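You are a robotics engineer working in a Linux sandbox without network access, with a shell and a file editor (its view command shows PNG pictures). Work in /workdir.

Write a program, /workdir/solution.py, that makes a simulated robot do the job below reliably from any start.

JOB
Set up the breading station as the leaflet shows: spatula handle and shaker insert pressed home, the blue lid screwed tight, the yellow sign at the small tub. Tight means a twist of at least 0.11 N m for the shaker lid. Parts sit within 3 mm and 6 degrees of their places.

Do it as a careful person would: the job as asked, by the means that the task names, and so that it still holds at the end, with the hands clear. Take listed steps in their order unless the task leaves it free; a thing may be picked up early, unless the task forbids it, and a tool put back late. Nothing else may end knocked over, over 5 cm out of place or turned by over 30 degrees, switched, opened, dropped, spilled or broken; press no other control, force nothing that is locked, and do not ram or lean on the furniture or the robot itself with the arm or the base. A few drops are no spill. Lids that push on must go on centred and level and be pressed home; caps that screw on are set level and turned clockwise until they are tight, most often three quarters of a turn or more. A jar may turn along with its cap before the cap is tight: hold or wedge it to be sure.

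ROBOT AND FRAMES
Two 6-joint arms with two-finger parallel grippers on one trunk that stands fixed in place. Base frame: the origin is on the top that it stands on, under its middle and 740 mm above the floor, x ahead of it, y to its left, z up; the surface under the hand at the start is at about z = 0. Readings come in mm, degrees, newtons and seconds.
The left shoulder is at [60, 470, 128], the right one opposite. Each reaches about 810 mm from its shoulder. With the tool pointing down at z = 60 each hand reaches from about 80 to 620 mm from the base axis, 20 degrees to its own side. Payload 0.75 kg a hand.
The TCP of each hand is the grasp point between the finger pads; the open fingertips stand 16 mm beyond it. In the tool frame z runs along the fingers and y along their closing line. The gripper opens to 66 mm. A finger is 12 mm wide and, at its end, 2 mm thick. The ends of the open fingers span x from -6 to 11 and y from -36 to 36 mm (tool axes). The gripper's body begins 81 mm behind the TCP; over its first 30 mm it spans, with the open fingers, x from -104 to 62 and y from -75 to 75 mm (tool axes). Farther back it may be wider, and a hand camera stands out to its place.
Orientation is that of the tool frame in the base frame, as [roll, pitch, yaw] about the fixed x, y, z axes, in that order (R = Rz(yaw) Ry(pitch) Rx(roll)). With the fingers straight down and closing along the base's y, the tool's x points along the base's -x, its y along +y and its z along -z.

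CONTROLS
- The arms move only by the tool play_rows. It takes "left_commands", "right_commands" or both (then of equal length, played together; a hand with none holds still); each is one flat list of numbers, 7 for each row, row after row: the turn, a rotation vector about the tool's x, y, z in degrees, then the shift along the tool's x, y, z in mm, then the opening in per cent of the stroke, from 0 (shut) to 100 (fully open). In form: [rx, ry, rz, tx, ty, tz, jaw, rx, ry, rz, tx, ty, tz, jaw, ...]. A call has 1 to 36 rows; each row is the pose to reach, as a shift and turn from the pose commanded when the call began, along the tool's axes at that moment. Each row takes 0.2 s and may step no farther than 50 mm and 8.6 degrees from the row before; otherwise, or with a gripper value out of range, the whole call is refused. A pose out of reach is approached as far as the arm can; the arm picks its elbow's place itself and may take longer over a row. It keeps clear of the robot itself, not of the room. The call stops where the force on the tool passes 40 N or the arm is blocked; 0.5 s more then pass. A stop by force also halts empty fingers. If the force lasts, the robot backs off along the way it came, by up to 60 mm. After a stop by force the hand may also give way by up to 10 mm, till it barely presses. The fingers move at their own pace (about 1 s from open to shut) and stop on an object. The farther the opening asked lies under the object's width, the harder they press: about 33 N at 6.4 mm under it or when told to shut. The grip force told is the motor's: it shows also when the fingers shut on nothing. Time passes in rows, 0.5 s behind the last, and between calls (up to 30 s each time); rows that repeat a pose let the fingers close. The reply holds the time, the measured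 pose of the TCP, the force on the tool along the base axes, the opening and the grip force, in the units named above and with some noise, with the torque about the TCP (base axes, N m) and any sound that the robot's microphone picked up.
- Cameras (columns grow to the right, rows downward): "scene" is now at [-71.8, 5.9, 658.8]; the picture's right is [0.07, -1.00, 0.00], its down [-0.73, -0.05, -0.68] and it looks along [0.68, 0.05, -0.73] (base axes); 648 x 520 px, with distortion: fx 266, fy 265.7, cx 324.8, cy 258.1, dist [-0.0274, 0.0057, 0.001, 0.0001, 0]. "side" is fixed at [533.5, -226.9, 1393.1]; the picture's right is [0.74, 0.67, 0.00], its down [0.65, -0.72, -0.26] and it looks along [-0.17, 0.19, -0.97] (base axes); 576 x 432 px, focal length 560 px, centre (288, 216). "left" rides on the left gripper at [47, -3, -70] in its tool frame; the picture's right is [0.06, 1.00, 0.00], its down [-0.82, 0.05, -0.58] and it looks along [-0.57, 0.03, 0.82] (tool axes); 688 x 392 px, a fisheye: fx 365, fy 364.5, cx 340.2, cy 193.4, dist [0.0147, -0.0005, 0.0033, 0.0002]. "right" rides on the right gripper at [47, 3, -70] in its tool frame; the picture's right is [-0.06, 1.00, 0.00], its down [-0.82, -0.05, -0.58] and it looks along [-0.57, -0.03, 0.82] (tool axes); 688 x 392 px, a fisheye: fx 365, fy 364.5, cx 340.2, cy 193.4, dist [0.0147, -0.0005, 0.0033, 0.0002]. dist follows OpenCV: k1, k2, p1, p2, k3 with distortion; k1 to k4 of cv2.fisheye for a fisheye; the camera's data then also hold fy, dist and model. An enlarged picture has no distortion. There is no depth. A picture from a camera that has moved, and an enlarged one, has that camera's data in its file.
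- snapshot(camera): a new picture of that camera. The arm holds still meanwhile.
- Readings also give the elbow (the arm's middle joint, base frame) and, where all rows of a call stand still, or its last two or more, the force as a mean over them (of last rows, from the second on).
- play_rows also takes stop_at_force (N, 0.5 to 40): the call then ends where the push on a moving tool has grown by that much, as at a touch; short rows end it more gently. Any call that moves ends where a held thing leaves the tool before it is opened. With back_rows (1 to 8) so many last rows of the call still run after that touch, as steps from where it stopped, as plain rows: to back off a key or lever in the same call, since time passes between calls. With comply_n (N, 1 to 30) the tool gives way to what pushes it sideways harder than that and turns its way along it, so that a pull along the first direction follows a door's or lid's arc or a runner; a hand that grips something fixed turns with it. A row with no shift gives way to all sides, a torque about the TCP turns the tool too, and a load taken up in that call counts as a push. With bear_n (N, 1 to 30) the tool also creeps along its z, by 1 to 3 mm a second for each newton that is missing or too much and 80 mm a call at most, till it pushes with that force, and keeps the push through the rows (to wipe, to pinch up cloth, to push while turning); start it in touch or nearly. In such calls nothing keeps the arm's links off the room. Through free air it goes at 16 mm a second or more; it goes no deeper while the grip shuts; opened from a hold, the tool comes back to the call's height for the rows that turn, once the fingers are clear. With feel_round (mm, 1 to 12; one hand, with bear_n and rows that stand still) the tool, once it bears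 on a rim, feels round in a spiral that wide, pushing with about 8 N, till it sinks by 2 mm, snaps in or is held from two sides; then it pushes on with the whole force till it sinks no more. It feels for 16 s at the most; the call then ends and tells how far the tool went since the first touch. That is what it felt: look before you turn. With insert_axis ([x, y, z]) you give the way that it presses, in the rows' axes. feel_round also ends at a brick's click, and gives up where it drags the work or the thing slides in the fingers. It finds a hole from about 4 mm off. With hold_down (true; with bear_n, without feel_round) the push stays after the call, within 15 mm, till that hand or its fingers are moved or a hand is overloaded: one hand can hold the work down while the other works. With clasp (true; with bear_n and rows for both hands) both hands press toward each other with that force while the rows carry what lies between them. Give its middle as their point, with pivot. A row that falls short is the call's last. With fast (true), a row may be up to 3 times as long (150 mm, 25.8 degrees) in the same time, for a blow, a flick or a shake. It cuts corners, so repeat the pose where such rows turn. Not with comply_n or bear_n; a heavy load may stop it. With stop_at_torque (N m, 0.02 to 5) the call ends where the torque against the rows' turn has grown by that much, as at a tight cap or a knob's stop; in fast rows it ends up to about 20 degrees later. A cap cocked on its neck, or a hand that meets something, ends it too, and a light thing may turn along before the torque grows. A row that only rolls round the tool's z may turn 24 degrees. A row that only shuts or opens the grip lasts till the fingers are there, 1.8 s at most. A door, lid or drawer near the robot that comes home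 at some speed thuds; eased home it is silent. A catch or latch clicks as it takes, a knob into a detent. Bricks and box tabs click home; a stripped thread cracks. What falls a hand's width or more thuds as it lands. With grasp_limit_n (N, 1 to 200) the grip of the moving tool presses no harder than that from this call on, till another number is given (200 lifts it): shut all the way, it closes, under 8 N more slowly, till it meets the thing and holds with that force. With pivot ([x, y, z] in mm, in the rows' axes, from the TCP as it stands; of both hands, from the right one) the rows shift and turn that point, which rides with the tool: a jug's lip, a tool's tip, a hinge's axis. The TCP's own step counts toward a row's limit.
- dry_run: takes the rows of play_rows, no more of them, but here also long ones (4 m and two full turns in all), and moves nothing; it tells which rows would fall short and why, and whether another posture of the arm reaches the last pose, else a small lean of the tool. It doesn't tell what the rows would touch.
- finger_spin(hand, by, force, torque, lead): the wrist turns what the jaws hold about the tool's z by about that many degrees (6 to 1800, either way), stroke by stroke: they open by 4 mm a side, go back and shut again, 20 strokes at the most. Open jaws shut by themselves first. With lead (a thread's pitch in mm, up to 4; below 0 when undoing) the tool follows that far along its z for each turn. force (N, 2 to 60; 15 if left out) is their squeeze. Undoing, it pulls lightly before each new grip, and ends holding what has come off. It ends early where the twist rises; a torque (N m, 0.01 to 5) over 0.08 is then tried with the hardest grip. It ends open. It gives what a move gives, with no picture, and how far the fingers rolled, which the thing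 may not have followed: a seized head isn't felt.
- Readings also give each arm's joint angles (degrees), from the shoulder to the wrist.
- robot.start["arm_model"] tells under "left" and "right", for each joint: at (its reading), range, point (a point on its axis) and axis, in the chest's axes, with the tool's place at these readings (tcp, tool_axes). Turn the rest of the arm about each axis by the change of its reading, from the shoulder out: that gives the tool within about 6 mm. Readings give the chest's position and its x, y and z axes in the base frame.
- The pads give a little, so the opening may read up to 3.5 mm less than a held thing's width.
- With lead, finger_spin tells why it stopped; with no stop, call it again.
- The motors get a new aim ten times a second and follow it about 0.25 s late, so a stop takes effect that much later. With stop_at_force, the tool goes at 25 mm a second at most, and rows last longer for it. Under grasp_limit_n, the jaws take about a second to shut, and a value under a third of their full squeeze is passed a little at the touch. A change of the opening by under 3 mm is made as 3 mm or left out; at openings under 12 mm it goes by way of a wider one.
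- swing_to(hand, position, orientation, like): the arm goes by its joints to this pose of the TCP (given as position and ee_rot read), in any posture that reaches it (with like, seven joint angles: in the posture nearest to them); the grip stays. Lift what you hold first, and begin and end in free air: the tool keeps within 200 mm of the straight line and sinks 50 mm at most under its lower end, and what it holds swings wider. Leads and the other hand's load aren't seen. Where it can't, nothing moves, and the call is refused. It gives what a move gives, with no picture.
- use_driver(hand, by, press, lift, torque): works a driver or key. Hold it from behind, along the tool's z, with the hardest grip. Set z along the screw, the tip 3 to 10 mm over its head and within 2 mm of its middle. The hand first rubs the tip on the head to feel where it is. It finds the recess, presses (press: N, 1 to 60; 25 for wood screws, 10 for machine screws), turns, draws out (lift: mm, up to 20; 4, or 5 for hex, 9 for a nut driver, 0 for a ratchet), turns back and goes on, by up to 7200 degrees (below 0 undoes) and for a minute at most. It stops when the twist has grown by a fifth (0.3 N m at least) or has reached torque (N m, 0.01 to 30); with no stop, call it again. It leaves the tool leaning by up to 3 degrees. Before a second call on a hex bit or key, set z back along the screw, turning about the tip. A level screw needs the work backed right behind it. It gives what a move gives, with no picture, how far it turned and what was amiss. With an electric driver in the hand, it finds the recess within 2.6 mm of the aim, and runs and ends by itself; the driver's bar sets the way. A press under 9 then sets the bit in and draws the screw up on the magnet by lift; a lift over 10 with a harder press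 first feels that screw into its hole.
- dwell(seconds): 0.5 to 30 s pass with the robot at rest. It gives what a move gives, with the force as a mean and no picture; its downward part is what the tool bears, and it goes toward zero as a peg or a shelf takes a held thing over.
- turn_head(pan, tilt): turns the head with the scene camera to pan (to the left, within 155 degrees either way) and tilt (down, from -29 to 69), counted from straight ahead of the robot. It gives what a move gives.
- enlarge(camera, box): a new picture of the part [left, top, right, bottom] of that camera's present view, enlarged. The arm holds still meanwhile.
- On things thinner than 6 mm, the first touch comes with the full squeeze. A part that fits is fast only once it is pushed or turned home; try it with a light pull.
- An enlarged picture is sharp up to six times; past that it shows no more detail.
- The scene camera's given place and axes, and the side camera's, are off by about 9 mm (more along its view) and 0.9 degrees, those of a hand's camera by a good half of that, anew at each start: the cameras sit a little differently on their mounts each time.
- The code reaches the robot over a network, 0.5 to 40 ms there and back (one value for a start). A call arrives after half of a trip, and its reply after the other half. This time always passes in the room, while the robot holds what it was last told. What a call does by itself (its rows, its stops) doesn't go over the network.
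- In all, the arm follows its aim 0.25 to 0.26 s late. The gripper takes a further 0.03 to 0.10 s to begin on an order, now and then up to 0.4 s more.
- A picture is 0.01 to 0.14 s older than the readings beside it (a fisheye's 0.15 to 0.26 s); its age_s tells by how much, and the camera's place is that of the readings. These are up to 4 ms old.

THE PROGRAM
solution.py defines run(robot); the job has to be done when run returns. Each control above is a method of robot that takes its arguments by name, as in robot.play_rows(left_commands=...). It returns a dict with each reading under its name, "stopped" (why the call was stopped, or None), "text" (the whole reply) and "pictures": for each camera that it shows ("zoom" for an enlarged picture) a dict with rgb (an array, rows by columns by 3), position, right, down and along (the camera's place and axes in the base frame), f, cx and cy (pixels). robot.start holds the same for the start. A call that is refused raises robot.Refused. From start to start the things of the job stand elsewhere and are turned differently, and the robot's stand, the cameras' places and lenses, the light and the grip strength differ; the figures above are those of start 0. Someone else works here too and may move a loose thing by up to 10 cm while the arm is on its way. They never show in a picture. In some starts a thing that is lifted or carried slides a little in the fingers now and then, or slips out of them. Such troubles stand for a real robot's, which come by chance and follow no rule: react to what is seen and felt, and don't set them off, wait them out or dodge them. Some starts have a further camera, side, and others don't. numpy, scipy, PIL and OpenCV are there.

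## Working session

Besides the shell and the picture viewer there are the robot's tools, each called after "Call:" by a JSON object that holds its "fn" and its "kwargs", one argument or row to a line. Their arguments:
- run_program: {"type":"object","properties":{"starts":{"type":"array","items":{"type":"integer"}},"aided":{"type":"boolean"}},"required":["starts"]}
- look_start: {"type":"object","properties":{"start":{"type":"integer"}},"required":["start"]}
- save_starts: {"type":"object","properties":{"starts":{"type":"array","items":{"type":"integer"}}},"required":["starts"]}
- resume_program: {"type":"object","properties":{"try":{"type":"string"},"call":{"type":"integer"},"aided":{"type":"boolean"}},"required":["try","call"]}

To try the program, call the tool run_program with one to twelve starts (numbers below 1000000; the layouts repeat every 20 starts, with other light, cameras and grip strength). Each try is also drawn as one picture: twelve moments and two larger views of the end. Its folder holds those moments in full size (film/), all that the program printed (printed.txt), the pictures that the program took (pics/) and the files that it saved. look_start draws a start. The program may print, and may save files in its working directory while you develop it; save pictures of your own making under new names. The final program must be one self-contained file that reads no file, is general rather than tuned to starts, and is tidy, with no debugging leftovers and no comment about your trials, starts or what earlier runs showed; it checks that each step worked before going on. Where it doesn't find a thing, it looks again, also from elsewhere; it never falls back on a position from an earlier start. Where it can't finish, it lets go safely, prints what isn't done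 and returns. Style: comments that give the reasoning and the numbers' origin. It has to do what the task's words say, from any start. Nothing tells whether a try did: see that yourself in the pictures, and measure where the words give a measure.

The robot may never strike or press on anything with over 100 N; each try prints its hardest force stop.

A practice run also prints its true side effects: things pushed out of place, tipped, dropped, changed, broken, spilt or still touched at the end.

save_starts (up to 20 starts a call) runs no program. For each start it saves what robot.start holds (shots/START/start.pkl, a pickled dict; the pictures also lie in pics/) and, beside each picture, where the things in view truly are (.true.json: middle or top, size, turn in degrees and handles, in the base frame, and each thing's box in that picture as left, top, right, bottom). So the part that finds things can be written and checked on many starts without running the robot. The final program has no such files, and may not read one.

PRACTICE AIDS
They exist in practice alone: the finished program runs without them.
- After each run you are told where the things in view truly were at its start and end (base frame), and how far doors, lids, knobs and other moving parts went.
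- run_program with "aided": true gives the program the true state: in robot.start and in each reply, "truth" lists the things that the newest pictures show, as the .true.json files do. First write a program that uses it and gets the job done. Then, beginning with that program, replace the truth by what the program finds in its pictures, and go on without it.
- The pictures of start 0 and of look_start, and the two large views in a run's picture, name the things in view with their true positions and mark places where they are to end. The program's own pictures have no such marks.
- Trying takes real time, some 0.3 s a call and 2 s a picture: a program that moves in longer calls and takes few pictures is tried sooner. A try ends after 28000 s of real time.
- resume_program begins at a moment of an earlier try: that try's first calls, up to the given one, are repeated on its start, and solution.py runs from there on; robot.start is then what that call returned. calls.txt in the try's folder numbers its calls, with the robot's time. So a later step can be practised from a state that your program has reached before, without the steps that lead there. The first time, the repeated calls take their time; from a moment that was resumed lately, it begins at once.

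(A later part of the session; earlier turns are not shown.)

```bash
cd /workdir && cat src/d_vision.py src/e_belief.py
```

```text
# ---------------------------------------------------------------------------------------------
# Vision: a shape's edges are laid over a picture and moved till they lie on the picture's edges.
# ---------------------------------------------------------------------------------------------

class Lens:
    def __init__(self, data):
        axes = np.c_[data["right"], data["down"], data["along"]]
        self.stated = pose(data["position"], Rotation.from_matrix(axes).as_matrix())
        self.focal = np.array([data["f"], data.get("fy", data["f"])])
        self.centre = np.array([data["cx"], data["cy"]]) - 0.5  # array indices count from a pixel's middle
        self.model, self.dist = data.get("model"), data.get("dist")
        self.size = np.array(data["rgb"].shape[1::-1])

    def project(self, points):
        """Pixels of points given in the camera's axes."""
        x, y, z = points[..., 0], points[..., 1], points[..., 2]
        if self.model == "fisheye":
            radius = np.sqrt(x * x + y * y) + 1e-9
            angle = np.arctan2(radius, z)
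            square = np.minimum(angle * angle, 2.0)
            k = [float(v) for v in self.dist]
            scale = angle * (1 + square * (k[0] + square * (k[1] + square * (k[2] + square * k[3])))) / radius
            x, y = x * scale, y * scale
        else:
            z = np.maximum(z, 1.0)
            x, y = x / z, y / z
            if self.model == "radial":
                k1, k2, p1, p2 = (float(v) for v in self.dist[:4])
                square = x * x + y * y
                scale = 1 + square * (k1 + square * k2)
                x, y = (x * scale + 2 * p1 * x * y + p2 * (square + 2 * x * x),
                        y * scale + 2 * p2 * x * y + p1 * (square + 2 * y * y))
        return np.stack([x * float(self.focal[0]) + float(self.centre[0]), y * float(self.focal[1]) + float(self.centre[1])], -1)

    def inside(self, pixels, margin=3):
        return ((pixels >= margin) & (pixels <= self.size - 1 - margin)).all(-1)


class Picture(Lens):
    BINS = 8  # directions in which edges are told apart

    def __init__(self, data):
        super().__init__(data)
        self.rgb = data["rgb"]  #DBG
        # Logarithms make an edge equally strong in light and in shade; the offset keeps the grain of dark parts down.
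        red, green, blue = cv2.split(np.log(cv2.GaussianBlur(data["rgb"].astype(np.float32), (0, 0), 0.9) + 25))
        self.colour = cv2.merge([(red + green + blue) / 3, 1.2 * (red - green), 1.2 * ((red + green) / 2 - blue)])
        self.slopes = [cv2.Sobel(self.colour, cv2.CV_32F, *order, scale=0.125) for order in ((1, 0), (0, 1))]
        self.grain = max(float(np.median(np.linalg.norm(self.slopes[0][::3, ::3], axis=2))), 0.002)
        self.maps = {}

    def likeness(self, strength):
        """0 to 1: how far a colour slope stands out of the grain."""
        return strength ** 2 / (strength ** 2 + (3 * self.grain + 0.004) ** 2)

    def edge_map(self, cell):
        """For each direction, how much of an edge lies within about one cell (a power of two, in pixels)."""
        if cell not in self.maps:
            if cell == 1:
                dx, dy = self.slopes
                xx, xy, yy = (cv2.transform(a * b, np.ones((1, 3), np.float32)) for a, b in ((dx, dx), (dx, dy), (dy, dy)))
                layers = []
                for k in range(self.BINS):
                    angle = 2 * np.pi * k / self.BINS
                    lead = (xx - yy) * float(np.cos(angle)) + xy * float(2 * np.sin(angle))
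                    aligned = np.maximum(lead, 0) / (xx + yy + 1e-9)
                    layers.append((self.likeness(np.sqrt(xx + yy)) * aligned ** 3 * 255).astype(np.uint8))
                peaks = np.array(layers)
            else:
                self.edge_map(cell // 2)
                finer = self.maps[cell // 2][0]
                finer = np.pad(finer, ((0, 0), (0, finer.shape[1] % 2), (0, finer.shape[2] % 2)))
                peaks = np.maximum(np.maximum(finer[:, ::2, ::2], finer[:, 1::2, ::2]),
                                   np.maximum(finer[:, ::2, 1::2], finer[:, 1::2, 1::2]))
            soft = np.array([cv2.GaussianBlur(layer, (3, 3), 0.7) for layer in peaks])
            # The border stands for all that lies outside the picture: neither for nor against a match.
            self.maps[cell] = peaks, np.pad(soft, ((0, 0), (1, 1), (1, 1)), constant_values=int(soft.mean()) + 25)
        return self.maps[cell][1]

    def edginess(self, pixels, ways, cell):
        """0 to 1 for each pixel: whether an edge that runs its way lies within about one cell."""
        layers = self.edge_map(cell)
        _, rows, columns = layers.shape
        layer = np.rint(np.arctan2(ways[..., 0], -ways[..., 1]) * (self.BINS / np.pi)).astype(np.int32) % self.BINS
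        column = np.clip((pixels[..., 0] + 0.5) / cell + 1, 0, columns - 1).astype(np.int32)
        row = np.clip((pixels[..., 1] + 0.5) / cell + 1, 0, rows - 1).astype(np.int32)
        return layers.take((layer * rows + row) * columns + column) / np.float32(255)

    def sample(self, image, pixels):
        pixels = pixels.astype(np.float32)
        return cv2.remap(image, pixels[..., 0], pixels[..., 1], cv2.INTER_LINEAR, borderMode=cv2.BORDER_REPLICATE)

    def tinted(self, tint):
        """0 to 1 for each pixel: how near it is to a colour. Shade and glare change a colour's strength most."""
        whiten = np.linalg.inv(root_of(np.diag([0.09, 0.13]) ** 2 + 0.05 * np.outer(tint, tint)))
        off = cv2.transform(self.colour, np.c_[np.zeros(2), whiten, -whiten @ tint])
        return np.exp(-0.5 * (off[..., 0] ** 2 + off[..., 1] ** 2))

    def nearest_edges(self, pixels, normals, reach):
        """For each pixel, the offset along its normal of the best edge within reach, and that edge's likeness."""
        steps = np.arange(-np.ceil(reach) - 1, np.ceil(reach) + 1.1, 0.5)
        line = pixels[:, None] + steps[:, None] * normals[:, None]
        along = normals[:, None, ::-1] * [1, -1]
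        dx, dy = (sum(self.sample(slope, line + k * along) for k in (-2, 0, 2)) / 3 for slope in self.slopes)
        across = np.linalg.norm(dx * normals[:, None, :1] + dy * normals[:, None, 1:], axis=2)
        sideways = np.linalg.norm(dx * along[..., :1] + dy * along[..., 1:], axis=2)
        middle, before, after = across[:, 1:-1], across[:, :-2], across[:, 2:]
        peak = (middle >= before) & (middle > after) & (sideways[:, 1:-1] < 0.7 * middle)
        merit = peak * self.likeness(middle) * middle ** 0.4 * np.exp(-(steps[1:-1] / reach) ** 2 * 1.5)
        rows, best = np.arange(len(pixels)), merit.argmax(1)
        a, b, c = before[rows, best], middle[rows, best], after[rows, best]
        offsets = steps[1:-1][best] + 0.25 * np.clip((c - a) / np.maximum(2 * b - a - c, 1e-9), -1, 1)
        return offsets, peak[rows, best] * self.likeness(b)


def hidden(points, faces):
    """Which points (camera axes) lie behind one of the faces."""
    rays = unit(points).astype(np.float32)
    normal = unit(np.cross(faces[:, 2] - faces[:, 0], faces[:, 3] - faces[:, 1]))
    height = np.einsum("ij,ij->i", normal, faces[:, 0])
    # Only faces turned to the camera and near the points' line of sight can matter.
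    sight = unit(rays.mean(0))
    middles = unit(faces.mean(1))
    spans = np.arccos(np.clip(np.einsum("ijk,ik->ij", unit(faces), middles).min(1), -1, 1))
    near = np.arccos(np.clip(middles @ sight, -1, 1)) < spans + np.arccos(np.clip((rays @ sight).min(), -1, 1))
    keep = near & (height < 0)
    faces, normal, height = faces[keep], normal[keep].astype(np.float32), height[keep].astype(np.float32)
    # The point is brought 0.8 mm nearer, so that the faces it lies on do not hide it.
    behind = (points - 0.8 * rays).astype(np.float32) @ normal.T < height
    for k in range(4):
        behind &= rays @ np.cross(faces[:, k], faces[:, (k + 1) % 4]).T.astype(np.float32) <= 0
    return behind.any(1)


class Outline:
    """Points on those edges of a shape that a camera sees; poses are the shape's in the camera's axes."""

    def __init__(self, picture, shape, place, screens, count=260, margin=3):
        self.picture = picture
        ends = apply(place, shape.edges)
        facing = np.einsum("ijk,ik->ij", shape.normals @ place[:3, :3].T, unit(ends.mean(1))) < 0
        trust = np.where(facing.all(1), shape.trust[:, 1], shape.trust[:, 0]) * facing.any(1)
        # Candidates lie evenly along the edges, about a millimetre apart; they are thinned out in the picture.
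        length = np.linalg.norm(ends[:, 1] - ends[:, 0], axis=1) * (trust > 0)
        run = np.cumsum(length)
        marks = (np.arange(1200) + 0.5) * run[-1] / 1200
        edge = np.minimum(np.searchsorted(run, marks), len(run) - 1)
        share = 1 - (run[edge] - marks) / np.maximum(length[edge], 1e-9)
        way = shape.edges[edge, 1] - shape.edges[edge, 0]
        self.points, self.ways, self.trust = shape.edges[edge, 0] + way * share[:, None], unit(way), trust[edge]
        self.outward = unit(shape.normals[edge].sum(1))
        local = apply(place, self.points)
        pixels = picture.project(local)
        extent = np.linalg.norm(picture.project(apply(place, self.points + self.ways * 0.1)) - pixels, axis=1) * run[-1] / 120
        extent *= picture.inside(pixels, margin) & (local[:, 2] > 15)
        self.keep(self.spread(extent, 2 * count))
        if len(self.points):
            faces = np.concatenate([apply(place, shape.faces), screens])
            self.keep(np.flatnonzero(~hidden(apply(place, self.points), faces)))
        self.keep(self.spread(np.full(len(self.points), 3.0), count))

    @staticmethod
    def spread(extent, count):
        """Indices of at most count points, at least 3 pixels apart."""
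        run = np.cumsum(extent)
        if not len(run) or run[-1] < 3:
            return np.zeros(0, int)
        return np.unique(np.searchsorted(run, np.arange(1.5, run[-1], max(3.0, run[-1] / count))))

    def keep(self, index):
        for name in ("points", "ways", "trust", "outward"):
            setattr(self, name, getattr(self, name)[index])

    def lay(self, place):
        """Pixels, their normals, and how far each moves along its normal per mm and degree of the shape."""
        local = apply(place, self.points)
        pixels = self.picture.project(local)
        slope = np.stack([self.picture.project(local + axis * 0.01) - pixels for axis in np.eye(3)], -1) * 100
        way = unit(np.einsum("ijk,ik->ij", slope, self.ways @ place[:3, :3].T))
        normals = way[:, ::-1] * [1, -1]
        pull = np.einsum("ij,ijk->ik", normals, slope)
        return pixels, normals, np.c_[pull, np.radians(np.cross(local - place[:3, 3], pull))]

    def weigh(self, place, covariance):
        """Points that alone fix some way of moving, like those on a slot's short ends, count for more."""
        moves = self.lay(place)[2] @ root_of(covariance)
        leverage = np.einsum("ij,ji->i", moves, np.linalg.solve((moves.T * self.trust) @ moves / len(moves) + np.eye(6), moves.T))
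        self.worth = self.trust * np.clip((leverage + 0.01) / (np.median(leverage) + 0.01), 0.5, 5.0) ** 0.8
        self.worth /= self.worth.sum()

    def scores(self, place, steps, cell):
        """How well the outline lies on the picture's edges after each of many steps."""
        both = (np.r_[self.points, self.points + self.ways] @ place[:3, :3].T).astype(np.float32)
        count, out = len(self.points), []
        for part in np.array_split(steps, len(steps) // 400 + 1):
            turns = Rotation.from_rotvec(part[:, 3:], degrees=True).as_matrix().astype(np.float32)
            pixels = self.picture.project(both @ turns.transpose(0, 2, 1) + (place[:3, 3] + part[:, None, :3]).astype(np.float32))
            out.append(self.picture.edginess(pixels[:, :count], pixels[:, count:] - pixels[:, :count], cell) @ self.worth)
        return np.concatenate(out)

    def slid_scores(self, place, shifts, cell, every=1):
        """The same for shifts alone, which is quicker, and from every so many points."""
        local = apply(place, self.points[::every])
        ways = self.picture.project(local + self.ways[::every] @ place[:3, :3].T) - self.picture.project(local)
        pixels = self.picture.project(local.astype(np.float32) + shifts[:, None].astype(np.float32))
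        return self.picture.edginess(pixels, ways, cell) @ self.trust[::every] / self.trust[::every].sum()


def root_of(covariance):
    values, vectors = np.linalg.eigh(covariance)
    return vectors * np.sqrt(np.maximum(values, 1e-10))


def search(picture, shape, place, covariance, screens, keep, effort=6000):
    """Steps from the expected pose at which the shape may lie, best first.
    The ways in which the pose is uncertain are tried from coarse to fine."""
    outline = Outline(picture, shape, place, screens, count=160, margin=-20)
    if len(outline.points) < 12:
        return []
    outline.weigh(place, covariance)
    root = root_of(covariance)
    moves = outline.lay(place)[2] @ root
    _, spread, axes = np.linalg.svd(moves / np.sqrt(len(moves)), full_matrices=False)
    spread = np.maximum(spread, 1e-3)  # pixels per standard deviation
    if spread[0] < 1.2:
        return [np.zeros(6)]
    root = root @ axes.T
    cell = 1
    while cell < 16 and np.prod(np.maximum(5 * spread / cell, 1)) > effort:
        cell *= 2
    random = np.random.default_rng(0)
    count = int(np.clip(1.5 * np.prod(np.maximum(5 * spread / cell, 1)), 150, 5 * effort))
    tries = random.uniform(-1, 1, (count, 6)) * np.where(spread > cell / 4, 3.0, 0.0)
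    tries[0] = 0

    def best(tries, cell, number):
        score = outline.scores(place, tries @ root.T, cell) - 0.004 * (tries ** 2).sum(1)
        order, chosen = np.argsort(-score)[:600], []
        while len(order) and len(chosen) < number:
            chosen.append(order[0])
            order = order[np.linalg.norm((tries[order] - tries[order[0]]) * spread, axis=1) > cell + 0.5]
        return tries[chosen], score[chosen]

    tries, score = best(tries, cell, 30)
    for cell in [c for c in (16, 8, 4, 2, 1) if c <= cell] + [1]:
        jitter = random.normal(size=(len(tries), 50, 6)) * np.minimum(0.6 * cell / spread, 0.8)
        jitter[:, 0] = 0
        tries, score = best((tries[:, None] + jitter).reshape(-1, 6), cell, 10 + cell)
    return [root @ t for t, s in zip(tries[:keep], score[:keep]) if s > score[0] - 0.12]


class Match:
    """A shape drawn onto a picture's edges from a first guess (Gauss-Newton, held by the prior)."""

    def __init__(self, picture, shape, place, covariance, screens, step):
        prior = np.linalg.inv(covariance + 1e-8 * np.eye(6))
        self.step, self.quality, self.merit, self.count = step, 0.0, -1.0, 0
        for reaches in ((4.0, 3.0), (2.5, 2.0, 2.0)):
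            outline = Outline(picture, shape, moved(place, self.step), screens)
            if len(outline.points) < 12:
                return
            for reach in reaches:
                pixels, normals, moves = outline.lay(moved(place, self.step))
                offsets, likeness = picture.nearest_edges(pixels, normals, reach)
                # An edge is good to 0.4 pixel, the shapes to 0.15 mm; neighbours err alike, so all count as 40 at most.
                scatter = np.hypot(0.4, 0.15 * np.linalg.norm(moves[:, :3], axis=1))
                # The shape may be 0.35 mm thicker or thinner along each axis, which must not pass for distance or turn.
                swell = 0.35 * (moves[:, :3] @ moved(place, self.step)[:3, :3]) * outline.outward
                left = offsets
                for _ in range(4):
                    agree = 1 / (1 + (left / np.maximum(scatter, reach / 3)) ** 2) ** 2
                    weight = outline.trust * likeness * agree / scatter ** 2 * min(0.4, 40 / len(moves))
                    swelling = np.linalg.solve((swell.T * weight) @ swell + np.eye(3), swell.T * weight)
                    weighed = moves.T * weight - (moves.T * weight) @ swell @ swelling
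                    self.information, pull = weighed @ moves, weighed @ offsets
                    change = np.linalg.solve(self.information + prior, pull - prior @ self.step)
                    left = offsets - moves @ change
                    left = left - swell @ (swelling @ left)
                self.evidence = pull + self.information @ self.step
                self.step = self.step + change
        self.outline, self.offsets, self.weight = outline, left, weight
        fits = likeness * np.exp(-0.5 * (self.offsets / (scatter + 0.5)) ** 2)
        self.count = len(moves)
        outline.weigh(place, covariance)
        self.quality = float(fits @ outline.worth)
        self.surprise = float(self.step @ prior @ self.step)
        self.merit = self.quality - 0.004 * self.surprise


def match(picture, shape, place, covariance, screens, keep=4):
    """The best match of a shape near its expected pose, or None if too little of it is in view."""
    found = [Match(picture, shape, place, covariance, screens, step)
             for step in search(picture, shape, place, covariance, screens, keep)]
    best = max(found, key=lambda m: m.merit, default=None)
    return best if best is not None and best.merit > -1 else None


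# ---------------------------------------------------------------------------------------------
# Belief: one Kalman filter over the cameras' mounts, the arms' errors and the things' poses.
# Every picture so also calibrates the arm that took it or that shows in it.
# ---------------------------------------------------------------------------------------------

def scatter_of(*deviations):
    return np.diag(np.square(np.array(deviations, float)))


class Frame:
    """A pose in a parent's axes; its errors are a shift and a turn in those axes."""
    size = 6

    def __init__(self, parent, local):
        self.parent, self.local = parent, local

    def slope(self):
        return np.eye(6)

    def correct(self, step):
        self.local = moved(self.local, step)


class Linkage:
    """The tool in the axes of its arm's foot; its errors are the joints' zeros and two links' lengths."""
    size = 8

    def __init__(self, parent, kinematics):
        self.parent, self.true = parent, copy.copy(kinematics)
        self.reading, self.zeros = np.zeros(6), np.zeros(6)

    @property
    def joints(self):
        return self.reading + self.zeros

    @property
    def local(self):
        return self.true.tool(self.joints)

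    def slope(self):
        links = unit(np.diff(self.true.chain(self.joints)[1][1:4], axis=0))
        return np.c_[self.true.jacobian(self.joints), np.r_[links.T, np.zeros((3, 2))]]

    def correct(self, step):
        self.zeros = self.zeros + step[:6]
        self.true.upper += step[6]
        self.true.fore += step[7]


class Belief:
    def __init__(self):
        self.frames, self.slots, self.covariance = {}, {}, np.zeros((0, 0))

    def put(self, name, frame, scatter):
        """Enters a frame whose errors have nothing to do with any others."""
        if name not in self.slots:
            self.slots[name] = slice(len(self.covariance), len(self.covariance) + frame.size)
            self.covariance = np.pad(self.covariance, (0, frame.size))
        slot = self.slots[name]
        self.covariance[slot], self.covariance[:, slot] = 0, 0
        self.covariance[slot, slot], self.frames[name] = scatter, frame

    def forget(self, name):
        del self.frames[name]

    def loosen(self, name, scatter):
        self.covariance[self.slots[name], self.slots[name]] += scatter

    def pose(self, name):
        return np.eye(4) if name is None else self.pose(self.frames[name].parent) @ self.frames[name].local

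    def traced(self, name):
        """A frame's pose, and how it depends on all the errors."""
        if name is None:
            return np.eye(4), np.zeros((6, len(self.covariance)))
        frame = self.frames[name]
        parent, slope = self.traced(frame.parent)
        own = parent @ frame.local
        slope = carried(own[:3, 3] - parent[:3, 3]) @ slope
        slope[:, self.slots[name]] += in_axes(parent) @ frame.slope()
        return own, slope

    def relative(self, name, base):
        """The same for one frame as seen from another."""
        (own, slope), (other, other_slope) = self.traced(name), self.traced(base)
        return inverse(other) @ own, in_axes(other).T @ (slope - carried(own[:3, 3] - other[:3, 3]) @ other_slope)

    def scatter(self, name, base):
        slope = self.relative(name, base)[1]
        return slope @ self.covariance @ slope.T

    def hang(self, name, parent):
        """Lets a frame ride with another parent from now on, keeping what is known of it."""
        local, slope = self.relative(name, parent)
        change = np.eye(len(self.covariance))
        change[self.slots[name]] = slope
        self.covariance, self.frames[name] = change @ self.covariance @ change.T, Frame(parent, local)

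    def learn(self, slope, scatter, information, evidence):
        """Takes in a measurement of a relative pose that had the given slope and was expected with that scatter."""
        gain = self.covariance @ slope.T @ np.linalg.inv(np.eye(6) + information @ scatter)
        for name, frame in self.frames.items():
            frame.correct(gain[self.slots[name]] @ evidence)
        shrunk = self.covariance - gain @ information @ slope @ self.covariance
        self.covariance = (shrunk + shrunk.T) / 2

    def assume(self, name, base, expected, scatter):
        """Takes in what is known without looking, such as that a thing stands on the table."""
        local, slope = self.relative(name, base)
        information = np.linalg.inv(scatter)
        self.learn(slope, slope @ self.covariance @ slope.T, information, information @ difference(local, expected))

    def rides_on(self, name, parent):
        return name is not None and (name == parent or self.rides_on(self.frames[name].parent, parent))

    def things(self):
        return [name for name in THINGS if name in self.frames]

    def blocks(self, names):
        return np.concatenate([np.zeros((0, 8, 3))] + [apply(self.pose(name), THINGS[name].blocks) for name in names])
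```

```bash
cd /workdir && cat src/f_arm.py src/g_sight.py
```

```text
# ---------------------------------------------------------------------------------------------
# The arms. "Joints" are always the true angles; the readings lack the zeros that the belief finds.
# ---------------------------------------------------------------------------------------------

class Trouble(Exception):
    """A step did not go as planned."""


class Arm:
    def __init__(self, cell, name):
        self.cell, self.name, self.camera = cell, name, name + " camera"
        start, belief = cell.robot.start, cell.belief
        self.model = Kinematics(start["arm_model"][name], np.array(start["chest position"]))
        self.linkage = Linkage(name + " foot", self.model)
        self.take(start)
        self.mount = inverse(self.reading) @ Lens(start["pictures"][name]).stated
        # Spreads of the errors of foot, joint zeros, link lengths and camera mount, as calibrations of both arms gave them.
        foot, axes = carried(-self.model.shoulder), in_axes(self.mount)
        belief.put(name + " foot", Frame(None, np.eye(4)), foot @ scatter_of(3, 3, 3, 0.45, 0.45, 0.45) @ foot.T)
        belief.put(name, self.linkage, scatter_of(1.1, 1.1, 1.1, 2.4, 1.4, 2.4, 1.3, 1.3))
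        belief.put(self.camera, Frame(name, self.mount), axes @ scatter_of(3, 3, 5.5, 0.36, 0.36, 0.36) @ axes.T)
        self.heading, self.friction, self.jaw = np.zeros(6), np.zeros(6), self.opening
        self.command = self.command_for(self.joints, self.heading)

    def take(self, reply):
        angles = Rotation.from_euler("xyz", reply[self.name + "_ee_rot"], degrees=True)
        self.reading = pose(reply[self.name + "_position"], angles.as_matrix())
        self.linkage.reading = self.model.joints(self.reading)
        self.opening = reply[self.name + "_grip_width"]

    @property
    def joints(self):
        return self.linkage.joints

    @property
    def tool(self):
        return self.cell.belief.pose(self.name)

    @property
    def load(self):
        return next((name for name in THINGS if name in self.cell.belief.frames and self.cell.belief.frames[name].parent == self.name), None)

    def tool_at(self, joints):
        return self.cell.belief.pose(self.linkage.parent) @ self.linkage.true.tool(joints)

    def joints_for(self, tool):
        return self.linkage.true.joints(inverse(self.cell.belief.pose(self.linkage.parent)) @ tool)

    def strain(self, joints):
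        """0 in an easy posture, rising toward a straight or folded elbow, a straight wrist or a joint's end."""
        reading = joints - self.linkage.zeros
        spare = np.minimum(reading - self.model.limits[:, 0], self.model.limits[:, 1] - reading).min()
        shares = np.array([(70 - reading[2]) / 36, (reading[2] - 135) / 20, (40 - reading[4]) / 22, (25 - spare) / 19])
        return np.inf if shares.max() > 1 else 3 * (np.maximum(shares, 0) ** 2).sum()

    def blocks(self, joints, opening):
        """The fingers' blocks, and those of the gripper's body and the two links."""
        tool, points, axes = self.linkage.true.chain(joints)
        links = [beam(points[k], points[k + 1], axes[1], 80, 90) for k in (1, 2)]
        foot = self.cell.belief.pose(self.linkage.parent)
        return apply(foot @ tool, finger_blocks(round(opening))), apply(foot, np.r_[apply(tool, BODY), links])

    def command_for(self, joints, heading):
        """What the motors must be told so that the joints come to rest here after moving in the given directions.
        They sag in proportion to the moment arms of upper arm, forearm and hand (in m), and friction holds them
        back by a band; both were fitted to readings of slow moves."""
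        tool, points, axes = self.model.chain(joints)
        masses = np.array([points[1:3].mean(0), points[2:4].mean(0), apply(tool, [-8, 0, -110])])
        beyond = np.arange(6)[:, None] < [2, 4, 6]
        moment = (np.einsum("ijk,ik->ij", np.cross(masses - points[:, None], -Z), axes) * beyond).sum(1) / 1000
        band = np.array([0.22, 0.18 + 0.57 * abs(moment[1]), 0.5, 0.12, 0.1, 0.3]) + self.friction
        return joints - self.linkage.zeros - moment * [0, 1.24, 1.38, 3.2, 4.1, -4.0] + band * heading

    def play(self, commands, **options):
        start = inverse(self.model.tool(self.command))
        steps = [start @ self.model.tool(command) for command in commands]
        rows = [np.r_[turn_of(step), step[:3, 3], np.clip(100 * self.jaw / STROKE, 0, 100)] for step in steps]
        reply = self.cell.call("play_rows", **{self.name + "_commands": np.ravel(rows).tolist()}, **options)
        reply["stopped"] = reply["stopped"] or next((key for key in reply if "out of reach" in key), None)
        self.command = self.linkage.reading if reply["stopped"] else commands[-1]
        return reply

    def spaced(self, stations, step, angle=7.0):
        """Joint angles from the first station (left out) to the last, with the tool's steps within the limits."""
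        out = []
        for a, b in zip(stations, stations[1:]):
            rates = np.array([self.model.jacobian(a + (b - a) * share) @ (b - a) for share in (0, 0.25, 0.5, 0.75, 1)])
            count = 1.05 * (np.linalg.norm(rates.reshape(-1, 2, 3), axis=2) / [step, angle]).max()
            out += list(np.linspace(a, b, int(count) + 2)[1:])
        return out

    def follow(self, stations, step=40.0, touching=False, **options):
        """Runs through joint stations at step mm a row. Returns why it was stopped, or None."""
        path = self.spaced([self.joints] + list(stations), step, min(7.0, step / 2))
        while path:
            # The rows of one call are all counted from its start, so an error in the command grows with the way.
            before, start, commands = self.joints, self.tool, [self.command]
            at = before
            while path and len(commands) < 25 and np.linalg.norm(difference(start, self.tool_at(at))[3:]) < 90:
                self.heading = np.where(np.abs(path[0] - at) > 0.01, np.sign(path[0] - at), self.heading)
                at = path.pop(0)
                commands += self.spaced([commands[-1], self.command_for(at, self.heading)], 49.0, 8.3)
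            stopped = self.play(commands[1:], **options)["stopped"]
            note(f"         lag {difference(self.tool_at(at), self.tool).round(1)}")  #DBG
            if stopped:
                return stopped
            if not touching:
                self.resync(np.abs(self.joints - before) > 0.15)
        return None

    def resync(self, sliding=True):
        """A joint that has just slid lies at the edge of its band, and any other within it; that tells the command."""
        ahead, behind = self.command_for(self.joints, 1.5), self.command_for(self.joints, -1.5)
        self.command = np.where(sliding, self.command_for(self.joints, self.heading), np.clip(self.command, behind, ahead))

    def line(self, goal, start=None):
        """Joint stations along a straight way of the tool."""
        start = self.tool if start is None else start
        count = int(np.linalg.norm(goal[:3, 3] - start[:3, 3]) / 25) + 1
        return [self.joints_for(between(start, goal, (k + 1) / count)) for k in range(count)]

    def nudge(self, shift, point):
        """A fine shift, in free air, of a point that rides with the tool. The wrist's joints stick and slip by half a
        degree, so only the three big joints move. Where one turns back, the miss tells its true friction."""
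        rates = carried(point - self.tool[:3, 3]) @ self.linkage.true.jacobian(self.joints)
        before, change = self.joints, np.r_[np.linalg.solve(rates[:3, :3], shift), 0, 0, 0]
        moving = np.abs(change) > 0.04
        goal = np.where(moving, self.command_for(before + change, np.sign(change)), self.command)
        if self.play(self.spaced([self.command, goal], 5.0) + [goal])["stopped"]:
            raise Trouble(f"the {self.name} hand met something")
        went = (self.joints - before) * np.sign(change)
        note(f"         nudge {change[:3].round(2)} went {went[:3].round(2)} rev {(moving & (np.sign(change) != self.heading))[:3].astype(int)} fr {self.friction[:3].round(2)}")  #DBG
        short = np.where(moving & (np.sign(change) != self.heading), np.abs(change) - went, 0)
        friction = np.clip(self.friction + 0.3 * short, -0.2, 0.25)
        self.command, self.friction = self.command + (friction - self.friction) * self.heading, friction
        sliding = moving & (went > 0.07)
        self.heading = np.where(sliding, np.sign(change), self.heading)
        self.resync(sliding)

    def settle_at(self, goal, tolerance, point=(0, 0, 0)):
        """Brings a point (tool axes) to where it lies with the tool at goal; its height matters a third as much."""
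        for _ in range(6):
            at = apply(self.tool, point)
            miss = apply(goal, point) - at
            note(f"      settle {self.name} {miss.round(1)} turn {difference(self.tool, goal)[3:].round(1)}")  #DBG
            if np.linalg.norm(miss * [1, 1, 1 / 3]) < tolerance:
                break
            self.nudge(0.85 * miss, at)

    def downward(self):
        """Straight down as the rows must give it: in the axes of the commanded tool, which lacks the joints' zeros."""
        down = np.r_[-self.cell.belief.pose(self.linkage.parent)[2, :3], 0, 0, 0]
        rates = self.model.jacobian(self.joints - self.linkage.zeros) @ np.linalg.solve(self.linkage.true.jacobian(self.joints), down)
        return (unit(rates[:3]) @ self.model.tool(self.command)[:3, :3]).tolist()

    def bear(self, force, rows=5, **options):
        """Presses straight down with a force."""
        reply = self.play([self.command] * rows, bear_n=force, insert_axis=self.downward(), **options)
        return reply

    def grip(self, opening, **options):
        self.jaw = opening
        return self.play([self.command] * 2, **options)


# ---------------------------------------------------------------------------------------------
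# Sight: taking pictures, following known things in them, and seeking things that are not known.
# ---------------------------------------------------------------------------------------------

GOOD_MATCH = 0.45  # true matches reach 0.5 to 0.9, chance ones stay under 0.4
SUPPORTS = {"board": BOARD_TOP, "utensil tray": TRAY_FLOOR, "tub tray": TRAY_FLOOR}
FURNITURE = (*SUPPORTS, "leaflet")
IN_STANDS = ("spatula head", "spatula handle", "yellow sign", "orange sign")  # these may lean a little
WORK_MIDDLE = np.array([400.0, 0, 0])  # of the table's part that the arms reach


class Cell:
    """The robot with its belief."""

    def __init__(self, robot):
        self.robot, self.belief, self.at_rest, self.sounds = robot, Belief(), True, ""
        self.arms = {name: Arm(self, name) for name in ("left", "right")}
        self.lenses = {name: Lens(robot.start["pictures"][name]) for name in ("scene", "left", "right")}
        self.belief.put("head", Frame(None, self.lenses["scene"].stated), np.zeros((6, 6)))
        self.belief.put("scene camera", Frame("head", np.eye(4)), scatter_of(6, 6, 10, 0.7, 0.7, 0.7))

    def call(self, control, **arguments):
        reply = getattr(self.robot, control)(**arguments)
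        for arm in self.arms.values():
            before = arm.linkage.reading
            arm.take(reply)
            # What the error model leaves out grows with the way that the joints have gone.
            way = np.abs(arm.linkage.reading - before).sum()
            self.belief.loosen(arm.name, way / 100 * scatter_of(0.04, 0.04, 0.04, 0.08, 0.08, 0.08, 0, 0))
        self.at_rest = control == "dwell"
        return reply

    def other(self, arm):
        return self.arms["left" if arm.name == "right" else "right"]

    def picture(self, camera, around=None):
        """A picture, enlarged about some points if they are given; its pose is the belief's frame "view"."""
        if not self.at_rest:
            self.call("dwell", seconds=0.5)  # the arm still creeps by half a millimetre when a move returns
        box = None if around is None else self.box(camera, around)
        if box is None:
            picture = Picture(self.robot.snapshot(camera=camera)["pictures"][camera])
        else:
            picture = Picture(self.robot.enlarge(camera=camera, box=box)["pictures"]["zoom"])
        if camera == "scene" and box is None:
            self.belief.frames["head"].local = picture.stated
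        nominal = self.belief.pose("head") if camera == "scene" else self.arms[camera].reading @ self.arms[camera].mount
        aim = pose(rotation=(inverse(nominal) @ picture.stated)[:3, :3])
        shake = (0.05, 0.01) if camera == "scene" else (0.25, 0.07)
        self.belief.put("view", Frame(camera + " camera", aim), scatter_of(*np.repeat(shake, 3)))
        note_picture(self, camera, picture)  #DBG
        return picture

    def box(self, camera, points):
        lens, local = self.lenses[camera], apply(inverse(self.belief.pose(camera + " camera")), points)
        pixels = lens.project(local)
        half = np.maximum(np.ptp(pixels, axis=0) / 2 + 6, lens.size.min() / 12)
        if local[:, 2].min() < 20 or half.max() > 0.45 * lens.size.min():
            return None
        middle = np.clip((pixels.min(0) + pixels.max(0)) / 2, half, lens.size - half)
        return np.r_[middle - half, middle + half].tolist()

    def corners(self, name, margin=0.0):
        thing = THINGS[name]
        return apply(self.belief.pose(name), thing.corners + margin * np.sign(thing.corners - thing.middle))

    def screens(self, but, behind):
        """Faces of all that may hide something, but for one thing or pair of fingers and the arm behind the camera."""
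        faces = [apply(self.belief.pose(name), THINGS[name].shape.faces) for name in self.belief.things() if name != but]
        for arm in self.arms.values():
            if arm.name != but:
                faces.append(apply(arm.tool, finger_shape(arm.opening).faces))
            if arm is not behind:
                faces.append(faces_of(arm.blocks(arm.joints, arm.opening)[1]))
        return np.concatenate(faces)

    def screens_in_view(self, but):
        behind = next((arm for arm in self.arms.values() if self.belief.rides_on("view", arm.name)), None)
        return apply(inverse(self.belief.pose("view")), self.screens(but, behind))

    def fit(self, picture, name, narrow=False):
        """Matches a thing, or a hand's fingers, near where the belief has it. Returns the match and what learn needs."""
        shape = finger_shape(self.arms[name].opening) if name in self.arms else THINGS[name].shape
        place, slope = self.belief.relative(name, "view")
        # No shape is exact, so each view of it has a small error of its own.
        own = (0.35, 0.4) if name in self.arms else (1.2, 0.3) if name in (*STANDS, "leaflet") else (0.15, 0.12)
        scatter = slope @ self.belief.covariance @ slope.T + scatter_of(*np.repeat(own, 3))
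        if narrow:
            found = Match(picture, shape, place, scatter, self.screens_in_view(name), np.zeros(6))
        else:
            found = match(picture, shape, place, scatter, self.screens_in_view(name))
        note_match(self, picture, name, found, place)  #DBG
        return found, slope, scatter

    def observe(self, picture, name):
        """Learns from a thing in a picture. True if it is there, False if it is not, None if the picture cannot tell."""
        found, slope, scatter = self.fit(picture, name)
        if found is None or found.count < 25:
            return None
        if found.quality < GOOD_MATCH or found.surprise > 40:
            return False
        self.belief.learn(slope, scatter, found.information, found.evidence)
        return True

    def look(self, camera, names, around=None):
        picture = self.picture(camera, around)
        return {name: self.observe(picture, name) for name in names if name in self.belief.frames}

    def ground(self, points):
        """Height of the table, tray or board at some points."""
        height = np.zeros(len(points))
        for name, level in SUPPORTS.items():
            if name in self.belief.frames:
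                local = apply(inverse(self.belief.pose(name)), points)
                height[(np.abs(local[:, :2]) < THINGS[name].high[:2]).all(1)] = level
        return height

    def candidates(self, picture, name, middle, radius, rest):
        """Poses within a circle of the table, turned about the vertical from a resting pose, where a thing's colour and
        outline fit the picture. Each comes with its score and with the coarseness of the grid that was tried."""
        thing, view = THINGS[name], inverse(self.belief.pose("view"))
        corners = apply(rest, thing.corners)
        rest = shifted(rest, -np.r_[corners.mean(0)[:2], corners[:, 2].min()])
        pixel = apply(view, np.r_[middle[:2], 0])[2] / picture.focal[0]
        cell = int(2 ** np.clip(np.round(np.log2(np.sort(thing.high - thing.low)[1] / pixel / 16)), 1, 4))
        pitch = cell * pixel
        ticks = np.arange(-radius, radius + 1, pitch)
        grid = np.array(np.meshgrid(ticks, ticks, 0)).reshape(3, -1).T
        grid = grid[np.linalg.norm(grid, axis=1) <= radius] + np.r_[middle[:2], 0]
        ground = self.ground(grid)
        if name in FURNITURE:
            grid = grid[(ground == 0) & (np.abs(grid[:, 0] - WORK_MIDDLE[0]) < 300)]
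        else:
            grid[:, 2] = ground
        grid = grid[picture.inside(picture.project(apply(view, grid + apply(rest, thing.middle))))]
        if name in TINTS and len(grid):
            spots = apply(rest, thing.middle + np.outer([-0.3, 0, 0.3], Z) * thing.high[2])
            pixels = picture.project(apply(view, grid[:, None] + spots))
            tint = cv2.blur(picture.tinted(TINTS[name]), (3 * cell,) * 2 if name in FURNITURE else (3, 3))
            grid = grid[tint[tuple(np.clip(pixels, 0, picture.size - 1).astype(int).T[::-1])].max(0) > 0.3]
        period = thing.period if tilt_of(rest) < 1 else 360
        turns = int(np.radians(period) * np.linalg.norm(np.ptp(corners, axis=0)[:2]) / 2.5 / pitch) + 1
        found = []
        for yaw in np.arange(turns if len(grid) else 0) * period / turns:
            turned, anchor = pose(rotation=Z * yaw) @ rest, np.median(grid, axis=0)
            place = view @ shifted(turned, anchor)
            outline = Outline(picture, thing.shape, place, np.zeros((0, 4, 3)), count=120, margin=-500)
            if len(outline.points) < 12:
                continue
            shifts = (grid - anchor) @ view[:3, :3].T
            better = np.argsort(-outline.slid_scores(place, shifts, cell, every=4))[:100 + len(grid) // 20]
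            scores = outline.slid_scores(place, shifts[better], cell)
            found += [(scores[k], shifted(turned, grid[better[k]]), (pitch, period / turns)) for k in np.argsort(-scores)[:12]]
        return found

    def seek(self, picture, name, middle, radius, rests=(np.eye(4),), tries=4):
        """The best pose for a thing in a picture as (quality, pose), or None. The belief is left as it was."""
        found = sorted((c for rest in rests for c in self.candidates(picture, name, middle, radius, rest)), key=lambda c: -c[0])
        tried, best = [], None
        for score, guess, (pitch, step) in found:
            corners = apply(guess, THINGS[name].corners)
            if any(np.linalg.norm(corners - other, axis=1).max() < 3 * pitch for other in tried) or self.taken(name, guess, 1.5 * pitch):
                continue
            if len(tried) == tries or (best and score < 0.75 * found[0][0]):
                break
            tried.append(corners)
            fit = self.try_at(picture, name, guess, pitch, step)
            note(f"      seek {name} {guess[:3, 3].round()} {yaw_of(guess):.0f} {score:.2f} -> {fit[0]:.2f}")  #DBG
            if fit[0] > (best[0] if best else GOOD_MATCH):
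                best = fit
        return best

    def try_at(self, picture, name, guess, shift, yaw):
        """Quality and pose of a thing's best match near a guess that may be off by some shift and yaw."""
        known, view = self.belief.traced("view")
        # The guess takes up the camera's error across the table, but not that of its height and tilt.
        slope = np.diag([0, 0, 1, 1, 1, 0]) @ carried(guess[:3, 3] - known[:3, 3]) @ view
        scatter = slope @ self.belief.covariance @ slope.T + scatter_of(0.7 * shift, 0.7 * shift, 1, 1, 1, 0.7 * yaw + 0.1)
        place = inverse(known) @ guess
        fit = match(picture, THINGS[name].shape, place, in_axes(known).T @ scatter @ in_axes(known), self.screens_in_view(name), keep=1)
        return (0.0, guess) if fit is None or fit.count < 25 else (fit.quality, known @ moved(place, fit.step))

    def colour_at(self, picture, name, place):
        """0 to 1: how far the picture has a thing's colour where its upper half would be."""
        spots = apply(inverse(self.belief.pose("view")) @ place, np.outer([0.6, 0.7, 0.8, 0.9], Z) * THINGS[name].high[2])
        return float(picture.sample(picture.tinted(TINTS[name]), picture.project(spots)[None]).mean())

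    def taken(self, name, place, slack):
        """Whether a thing at this pose would lie in another one; trays, board and leaflet don't share any ground."""
        if name in FURNITURE:
            others = [apply(self.belief.pose(other), THINGS[other].corners * [1, 1, 50]) for other in self.belief.things()
                      if other != name and other in FURNITURE]
            return bool(others) and least_gap(apply(place, THINGS[name].corners * [1, 1, 50])[None], np.array(others)) < -10 - slack
        others = self.belief.blocks([other for other in self.belief.things() if other not in (name, *SUPPORTS)])
        return len(others) > 0 and least_gap(apply(place, THINGS[name].blocks), others) < -4 - slack

    def enter(self, picture, name, place):
        """Puts a thing that was found into the belief, as well known as the picture shows it and resting on its ground."""
        view = self.belief.pose("view")
        self.belief.put(name, Frame("view", inverse(view) @ place), scatter_of(8, 8, 15, 2, 2, 2))
        found, slope, scatter = self.fit(picture, name, narrow=True)
        if found.count:
            self.belief.learn(slope, scatter, found.information, found.evidence)
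        self.belief.hang(name, None)
        place = self.belief.pose(name)
        up = np.argmax(np.abs(place[2, :3]))
        level = pose(rotation=np.degrees(np.cross(place[:3, up] * np.sign(place[2, up]), Z)))[:3, :3] @ place[:3, :3]
        height = (0 if name in FURNITURE else self.ground(place[None, :3, 3])[0]) - (THINGS[name].corners @ level[2]).min()
        play = (0.2, 0.05, 0.05) if name in FURNITURE else (0.6, 1.5, 1.5) if name in IN_STANDS else (0.6, 0.3, 0.3)
        self.belief.assume(name, None, pose(np.r_[place[:2, 3], height], level), scatter_of(1e3, 1e3, *play, 1e3))
        note(f"   enter {name} {self.belief.pose(name)[:3, 3].round(1)} {yaw_of(self.belief.pose(name)):.1f}")  #DBG
```

```bash
cd /workdir && cat src/h_plan.py
```

```text
# ---------------------------------------------------------------------------------------------
# Planning: which hand takes a thing how, and by which way an arm gets somewhere.
# ---------------------------------------------------------------------------------------------

class Grasp:
    """The tool in a thing's axes. The fingers close along closing and reach depth past point; lean turns them
    about the closing line, away from straight down."""

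    def __init__(self, point, closing, width, depth, lean, cost=0.0):
        closing = unit(closing)
        along = turn(closing * lean) @ unit(closing * closing[2] - Z)
        axes = np.c_[np.cross(closing, along), closing, along]
        self.pad = np.array([3.0, 0, TIP - depth])  # the fingers' ends lie 3 mm toward the camera
        self.pose = pose(point - axes @ self.pad, axes)
        self.width, self.cost = width, cost + (lean / 70) ** 2
        self.opening, self.release = min(width + 22, STROKE), width + 8

    def spun(self, angle):
        out = copy.copy(self)
        out.pose, out.spin = pose(rotation=Z * angle) @ self.pose, angle
        return out


def leans(most, step):
    return np.arange(-most, most + 1, step)


def wall_grasps(side, height):
    outward = [0, 1, -4.5 / (height - 6)]
    return [Grasp([along, side / 2 - 2.7, height - 11], np.multiply(outward, way), 2.7, 10, lean, abs(along) / 15)
            for along in (0, -15, 15) for way in (1, -1) for lean in leans(45, 15)]


def sign_grasps():
    return ([Grasp([0, 0, 30], X, 50, 8, lean, 0.5) for lean in leans(50, 10)]
            + [Grasp([along, 0, 36], Y, 5, depth, lean, (12 - depth) / 5 + abs(along) / 30)
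               for along in (0, -16, 16) for depth in (4, 12) for lean in leans(48, 12)])


GRASPS = {
    "spatula head": [Grasp([along, 0, 63], Y, 10.9, 8, lean, abs(along) / 40) for along in (0, -15, 15) for lean in leans(60, 10)]
    + [Grasp([0, 0, 62], X, 47.6, 8, lean, 1.0) for lean in leans(60, 15)],
    "spatula handle": [Grasp([0, 0, height], Y, 6, 10, lean, height / 100) for height in (55, 70, 90, 120, 155) for lean in leans(90, 15)],
    "shaker": [Grasp([0, 0, 50], Y, 49.5, 12, lean) for lean in leans(60, 10)],
    "insert": [Grasp([0, 0, 7], Y, 39, 3, lean, abs(lean) / 20) for lean in leans(36, 6)],
    "lid": [Grasp([0, 0, 15], Y, 49.2, 8, lean, abs(lean) / 30) for lean in leans(36, 6)],
    "sifter": [Grasp([0, 0, 48], Y, 22.4, 8, lean, abs(lean) / 30) for lean in leans(40, 10)],
    "small tub": wall_grasps(105, 44), "large tub": wall_grasps(130, 50),
    "yellow sign": sign_grasps(), "orange sign": sign_grasps(),
}
# The table, and the trunk with the room that the robot keeps round it.
FIXED = np.array([block(2000, 3000, -50, 0, x=500), block(130, 130, 0, 750)])
BACK = pose((0, 0, -45))  # from here the open fingers go in along their length, and to here they draw back


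def cheapest(options, surcharge):
    """The option (bound, ...) with the least bound plus surcharge, which is slow to tell and never below 0."""
    best = np.inf, None
    for option in sorted(options, key=lambda option: option[0]):
        if option[0] >= best[0]:
            break
        cost = option[0] + surcharge(option)
        if cost < best[0]:
            best = cost, option
    return best


def tightness(room):
    return np.inf if room < 1 else 0.3 * max(0.0, 7 - room)


class Planner:
    def __init__(self, cell):
        self.cell, self.belief = cell, cell.belief

    def obstacles(self, but=(), arm=None):
        """Blocks of all that stands about, and of the given arm with its load."""
        loose = [name for name in self.belief.things() if name not in but and not any(
            self.belief.rides_on(name, other.name) for other in self.cell.arms.values() if other is not arm)]
        return np.concatenate([FIXED, self.belief.blocks(loose)] + (list(arm.blocks(arm.joints, arm.opening)) if arm else []))

    def room(self, arm, joints, opening, obstacles, load=None):
        """The least gap to the obstacles; body and links, less well known than the fingers, count as 6 mm thicker."""
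        fingers, body = arm.blocks(joints, opening)
        if load is not None:
            fingers = np.r_[fingers, apply(arm.tool_at(joints), load)]
        return min(least_gap(fingers, obstacles), least_gap(body, obstacles, 46) - 6)

    def stances(self, name, place, rise, obstacles, picking):
        """All ways to hold a thing at a pose and rise above it, as (strain, arm, kind of grasp, grasp, tightness)."""
        out = []
        for arm, (kind, base) in itertools.product(self.cell.arms.values(), enumerate(GRASPS[name])):
            for angle in range(0, 360, THINGS[name].period or 15):
                grasp = base.spun(angle)
                tool = place @ grasp.pose
                if tool[2, 2] > 0.2 or np.linalg.norm(tool[:3, 3] - tool[:3, 2] * arm.model.hand - arm.model.shoulder) > 600:
                    continue
                postures = [arm.joints_for(t) for t in (tool, tool @ BACK, shifted(tool, Z * rise))]
                strain = max(arm.strain(joints) for joints in postures)
                if strain < np.inf and self.fits(name, kind):
                    opening = grasp.opening if picking else grasp.release
                    tight = functools.cache(functools.partial(self.tightness_of, arm, postures, opening, obstacles))
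                    out.append((strain + grasp.cost / 2, arm, kind, grasp, tight))
        return out

    def tightness_of(self, arm, postures, opening, obstacles):
        return tightness(min(self.room(arm, joints, opening, obstacles) for joints in postures))

    @staticmethod
    @functools.cache
    def fits(name, kind):
        grasp = GRASPS[name][kind]
        return least_gap(apply(grasp.pose, BODY), THINGS[name].blocks) > 6

    def transfer(self, name, seat, rises, keep_facing):
        """How to bring a thing to its seat: (arm, grasp), the second hand's (arm, grasp, meeting place) or None,
        and the angle by which the thing will sit turned in its seat, as its symmetry allows."""
        obstacles = self.obstacles(but=[name])
        picks = self.stances(name, self.belief.pose(name), rises[0], obstacles, True)
        places = self.stances(name, seat, rises[1], obstacles, False)
        turned = 0.0 if THINGS[name].period == 0 else np.inf if keep_facing else 4.0
        direct = [(a[0] + b[0] + (turned if a[3].spin != b[3].spin else 0), a, b) for a in picks for b in places if a[1:3] == b[1:3]]
        cost, option = cheapest(direct, lambda option: option[1][4]() + option[2][4]())
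        plan = option and (option[1][1::2][:2], None, option[2][3].spin - option[1][3].spin)
        note(f"   plan {name}: {len(picks)} picks {len(places)} places, direct {cost:.1f}")  #DBG
        extra = 3.0  # a second grasp is a second chance of a mishap
        if cost > extra + 1:
            picks, places = ([s for s in sorted(stances, key=lambda s: s[0])[:150] if s[4]() < np.inf] for stances in (picks, places))
            pairs = [(extra + a[0] + b[0] + a[4]() + b[4](), a, b) for a in picks for b in places if a[1] is not b[1]]
            meetings = {}

            def surcharge(option):
                price, meetings[option[1][3], option[2][3]] = self.meeting(name, option[1][1], option[1][3], option[2][1], option[2][3], obstacles)
                return price

            other, option = cheapest([pair for pair in pairs if pair[0] < cost], surcharge)
            note(f"   plan {name}: handover {other:.1f} after {len(meetings)}")  #DBG
            if other < cost:
                first, second = option[1:]
                plan = (first[1], first[3]), (second[1], second[3], meetings[first[3], second[3]]), 0
        if plan is None:
            raise Trouble(f"no way to take the {name}")
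        return plan

    def meeting(self, name, giver, held, taker, grasp, obstacles):
        """Cost and pose of the thing for handing it from one grasp to another, low over the table's middle."""
        def hand(which, place):
            return apply(place, np.r_[finger_blocks(round(which.opening)), BODY])

        apart = least_gap(hand(held, held.pose), hand(grasp, grasp.pose))
        if apart < 4:
            return np.inf, None
        apart = min(apart, least_gap(hand(held, held.pose @ BACK), hand(grasp, grasp.pose)),
                    least_gap(hand(held, held.pose), hand(grasp, grasp.pose @ BACK)))
        options = []
        for x, y, z, yaw in itertools.product((310, 370), (-70, 0, 70), (70, 120), range(0, 360, 30)):
            place = flat_pose(x, y, z, yaw)
            tools = [(giver, place @ held.pose), (taker, place @ grasp.pose)]
            if all(np.linalg.norm(tool[:3, 3] - tool[:3, 2] * arm.model.hand - arm.model.shoulder) < 570 for arm, tool in tools):
                postures = [arm.joints_for(tool) for arm, tool in tools]
                options.append((giver.strain(postures[0]) + taker.strain(postures[1]) + (z - 70) / 200, place, postures))

        def surcharge(option):
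            _, place, (mine, yours) = option
            load = apply(inverse(held.pose), THINGS[name].blocks)
            room = min(self.room(giver, mine, held.opening, obstacles, load), self.room(taker, yours, grasp.opening, obstacles),
                       least_gap(giver.blocks(mine, held.opening)[1], taker.blocks(yours, grasp.opening)[1]))
            return 0.0 if room > 18 else np.inf

        cost, option = cheapest(options, surcharge)
        return cost + tightness(apart - 3), option and option[1]

    def route(self, arm, goal):
        """Joint stations by which an arm gets to the goal's joint angles with 15 mm of room, or near its ends with what they have."""
        start, obstacles = arm.joints, self.obstacles(arm=self.cell.other(arm))
        opening = max(arm.opening, arm.jaw)
        load = arm.load and apply(self.belief.frames[arm.load].local, THINGS[arm.load].blocks)
        ends = [(arm.tool_at(joints), self.room(arm, joints, opening, obstacles, load)) for joints in (start, goal)]

        def clear(stations):
            path = arm.spaced(stations, 20.0, 5.0)
            for k in sorted(range(len(path)), key=lambda k: -((k + 1) & -(k + 1))):  # coarse to fine
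                tool = arm.tool_at(path[k])
                need = min([15.0] + [room - 1 + 0.1 * np.linalg.norm(tool[:3, 3] - end[:3, 3]) for end, room in ends])
                if self.room(arm, path[k], opening, obstacles, load) < need:
                    return False
            return True

        ways = [[arm.joints_for(shifted(end, Z * rise)) for (end, _), rise in zip(ends, rises) if rise]
                for rises in itertools.product((0, 30, 70, 140), repeat=2)]
        random = np.random.default_rng(0)
        for _ in range(120):
            spread = random.uniform(0.2, 1) * np.array([20, 20, 20, 15, 15, 15])
            ways.append([start + (goal - start) * share + [0, -12, 0, 0, 0, 0] + random.normal(size=6) * spread
                         for share in ([0.5], [0.15, 0.85])[random.integers(2)]])
        ways = [[start] + way + [goal] for way in ways if all(arm.strain(joints) < np.inf for joints in way)]
        for stations in sorted(ways, key=lambda way: np.linalg.norm(np.diff(way, axis=0) * [8, 8, 6, 3, 3, 2], axis=1).sum()):
            if clear(stations):
                note(f"      route {arm.name} via {len(stations) - 2}; ends {ends[0][1]:.0f} {ends[1][1]:.0f}")  #DBG
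                return stations[1:]
        raise Trouble(f"no free way for the {arm.name} hand")

    def aimed(self, arm, target, yaw, dip, distance):
        """The tool's pose that points its camera, which looks 35 degrees aside from the fingers, at a target."""
        tool = tool_down((0, 0, 0), yaw, 55 - dip)
        camera = tool @ self.belief.frames[arm.camera].local
        return shifted(tool, target - camera[:3, 2] * distance - camera[:3, 3])

    def outlook(self, arm, points):
        """Joint angles from which an arm's camera sees some points, from low down and across the head's line of sight."""
        target, head = points.mean(0), self.belief.pose("scene camera")
        obstacles = self.obstacles(arm=self.cell.other(arm))
        faces, options = self.cell.screens(arm.name, arm), []
        for yaw, dip, distance in itertools.product(range(0, 360, 20), (15, 30, 45), (240, 320, 400)):
            tool = self.aimed(arm, target, yaw, dip, distance)
            camera, joints = tool @ self.belief.frames[arm.camera].local, arm.joints_for(tool)
            parallel = (camera[:3, 2] @ unit(target - head[:3, 3])) ** 2
            cost = arm.strain(joints) / 3 + 2 * parallel + dip / 60 + distance / 500 + np.abs(joints - arm.joints).max() / 200
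            options.append((cost, joints, camera))

        def surcharge(option):
            _, joints, camera = option
            if self.room(arm, joints, STROKE, obstacles) < 35:
                return np.inf
            own = faces_of(np.concatenate(arm.blocks(joints, STROKE)))
            return sum(4 * hidden(apply(inverse(eye), points), apply(inverse(eye), screens)).mean()
                       for eye, screens in ((camera, faces), (head, own)))

        option = cheapest(options, surcharge)[1]
        return option and option[1]
```

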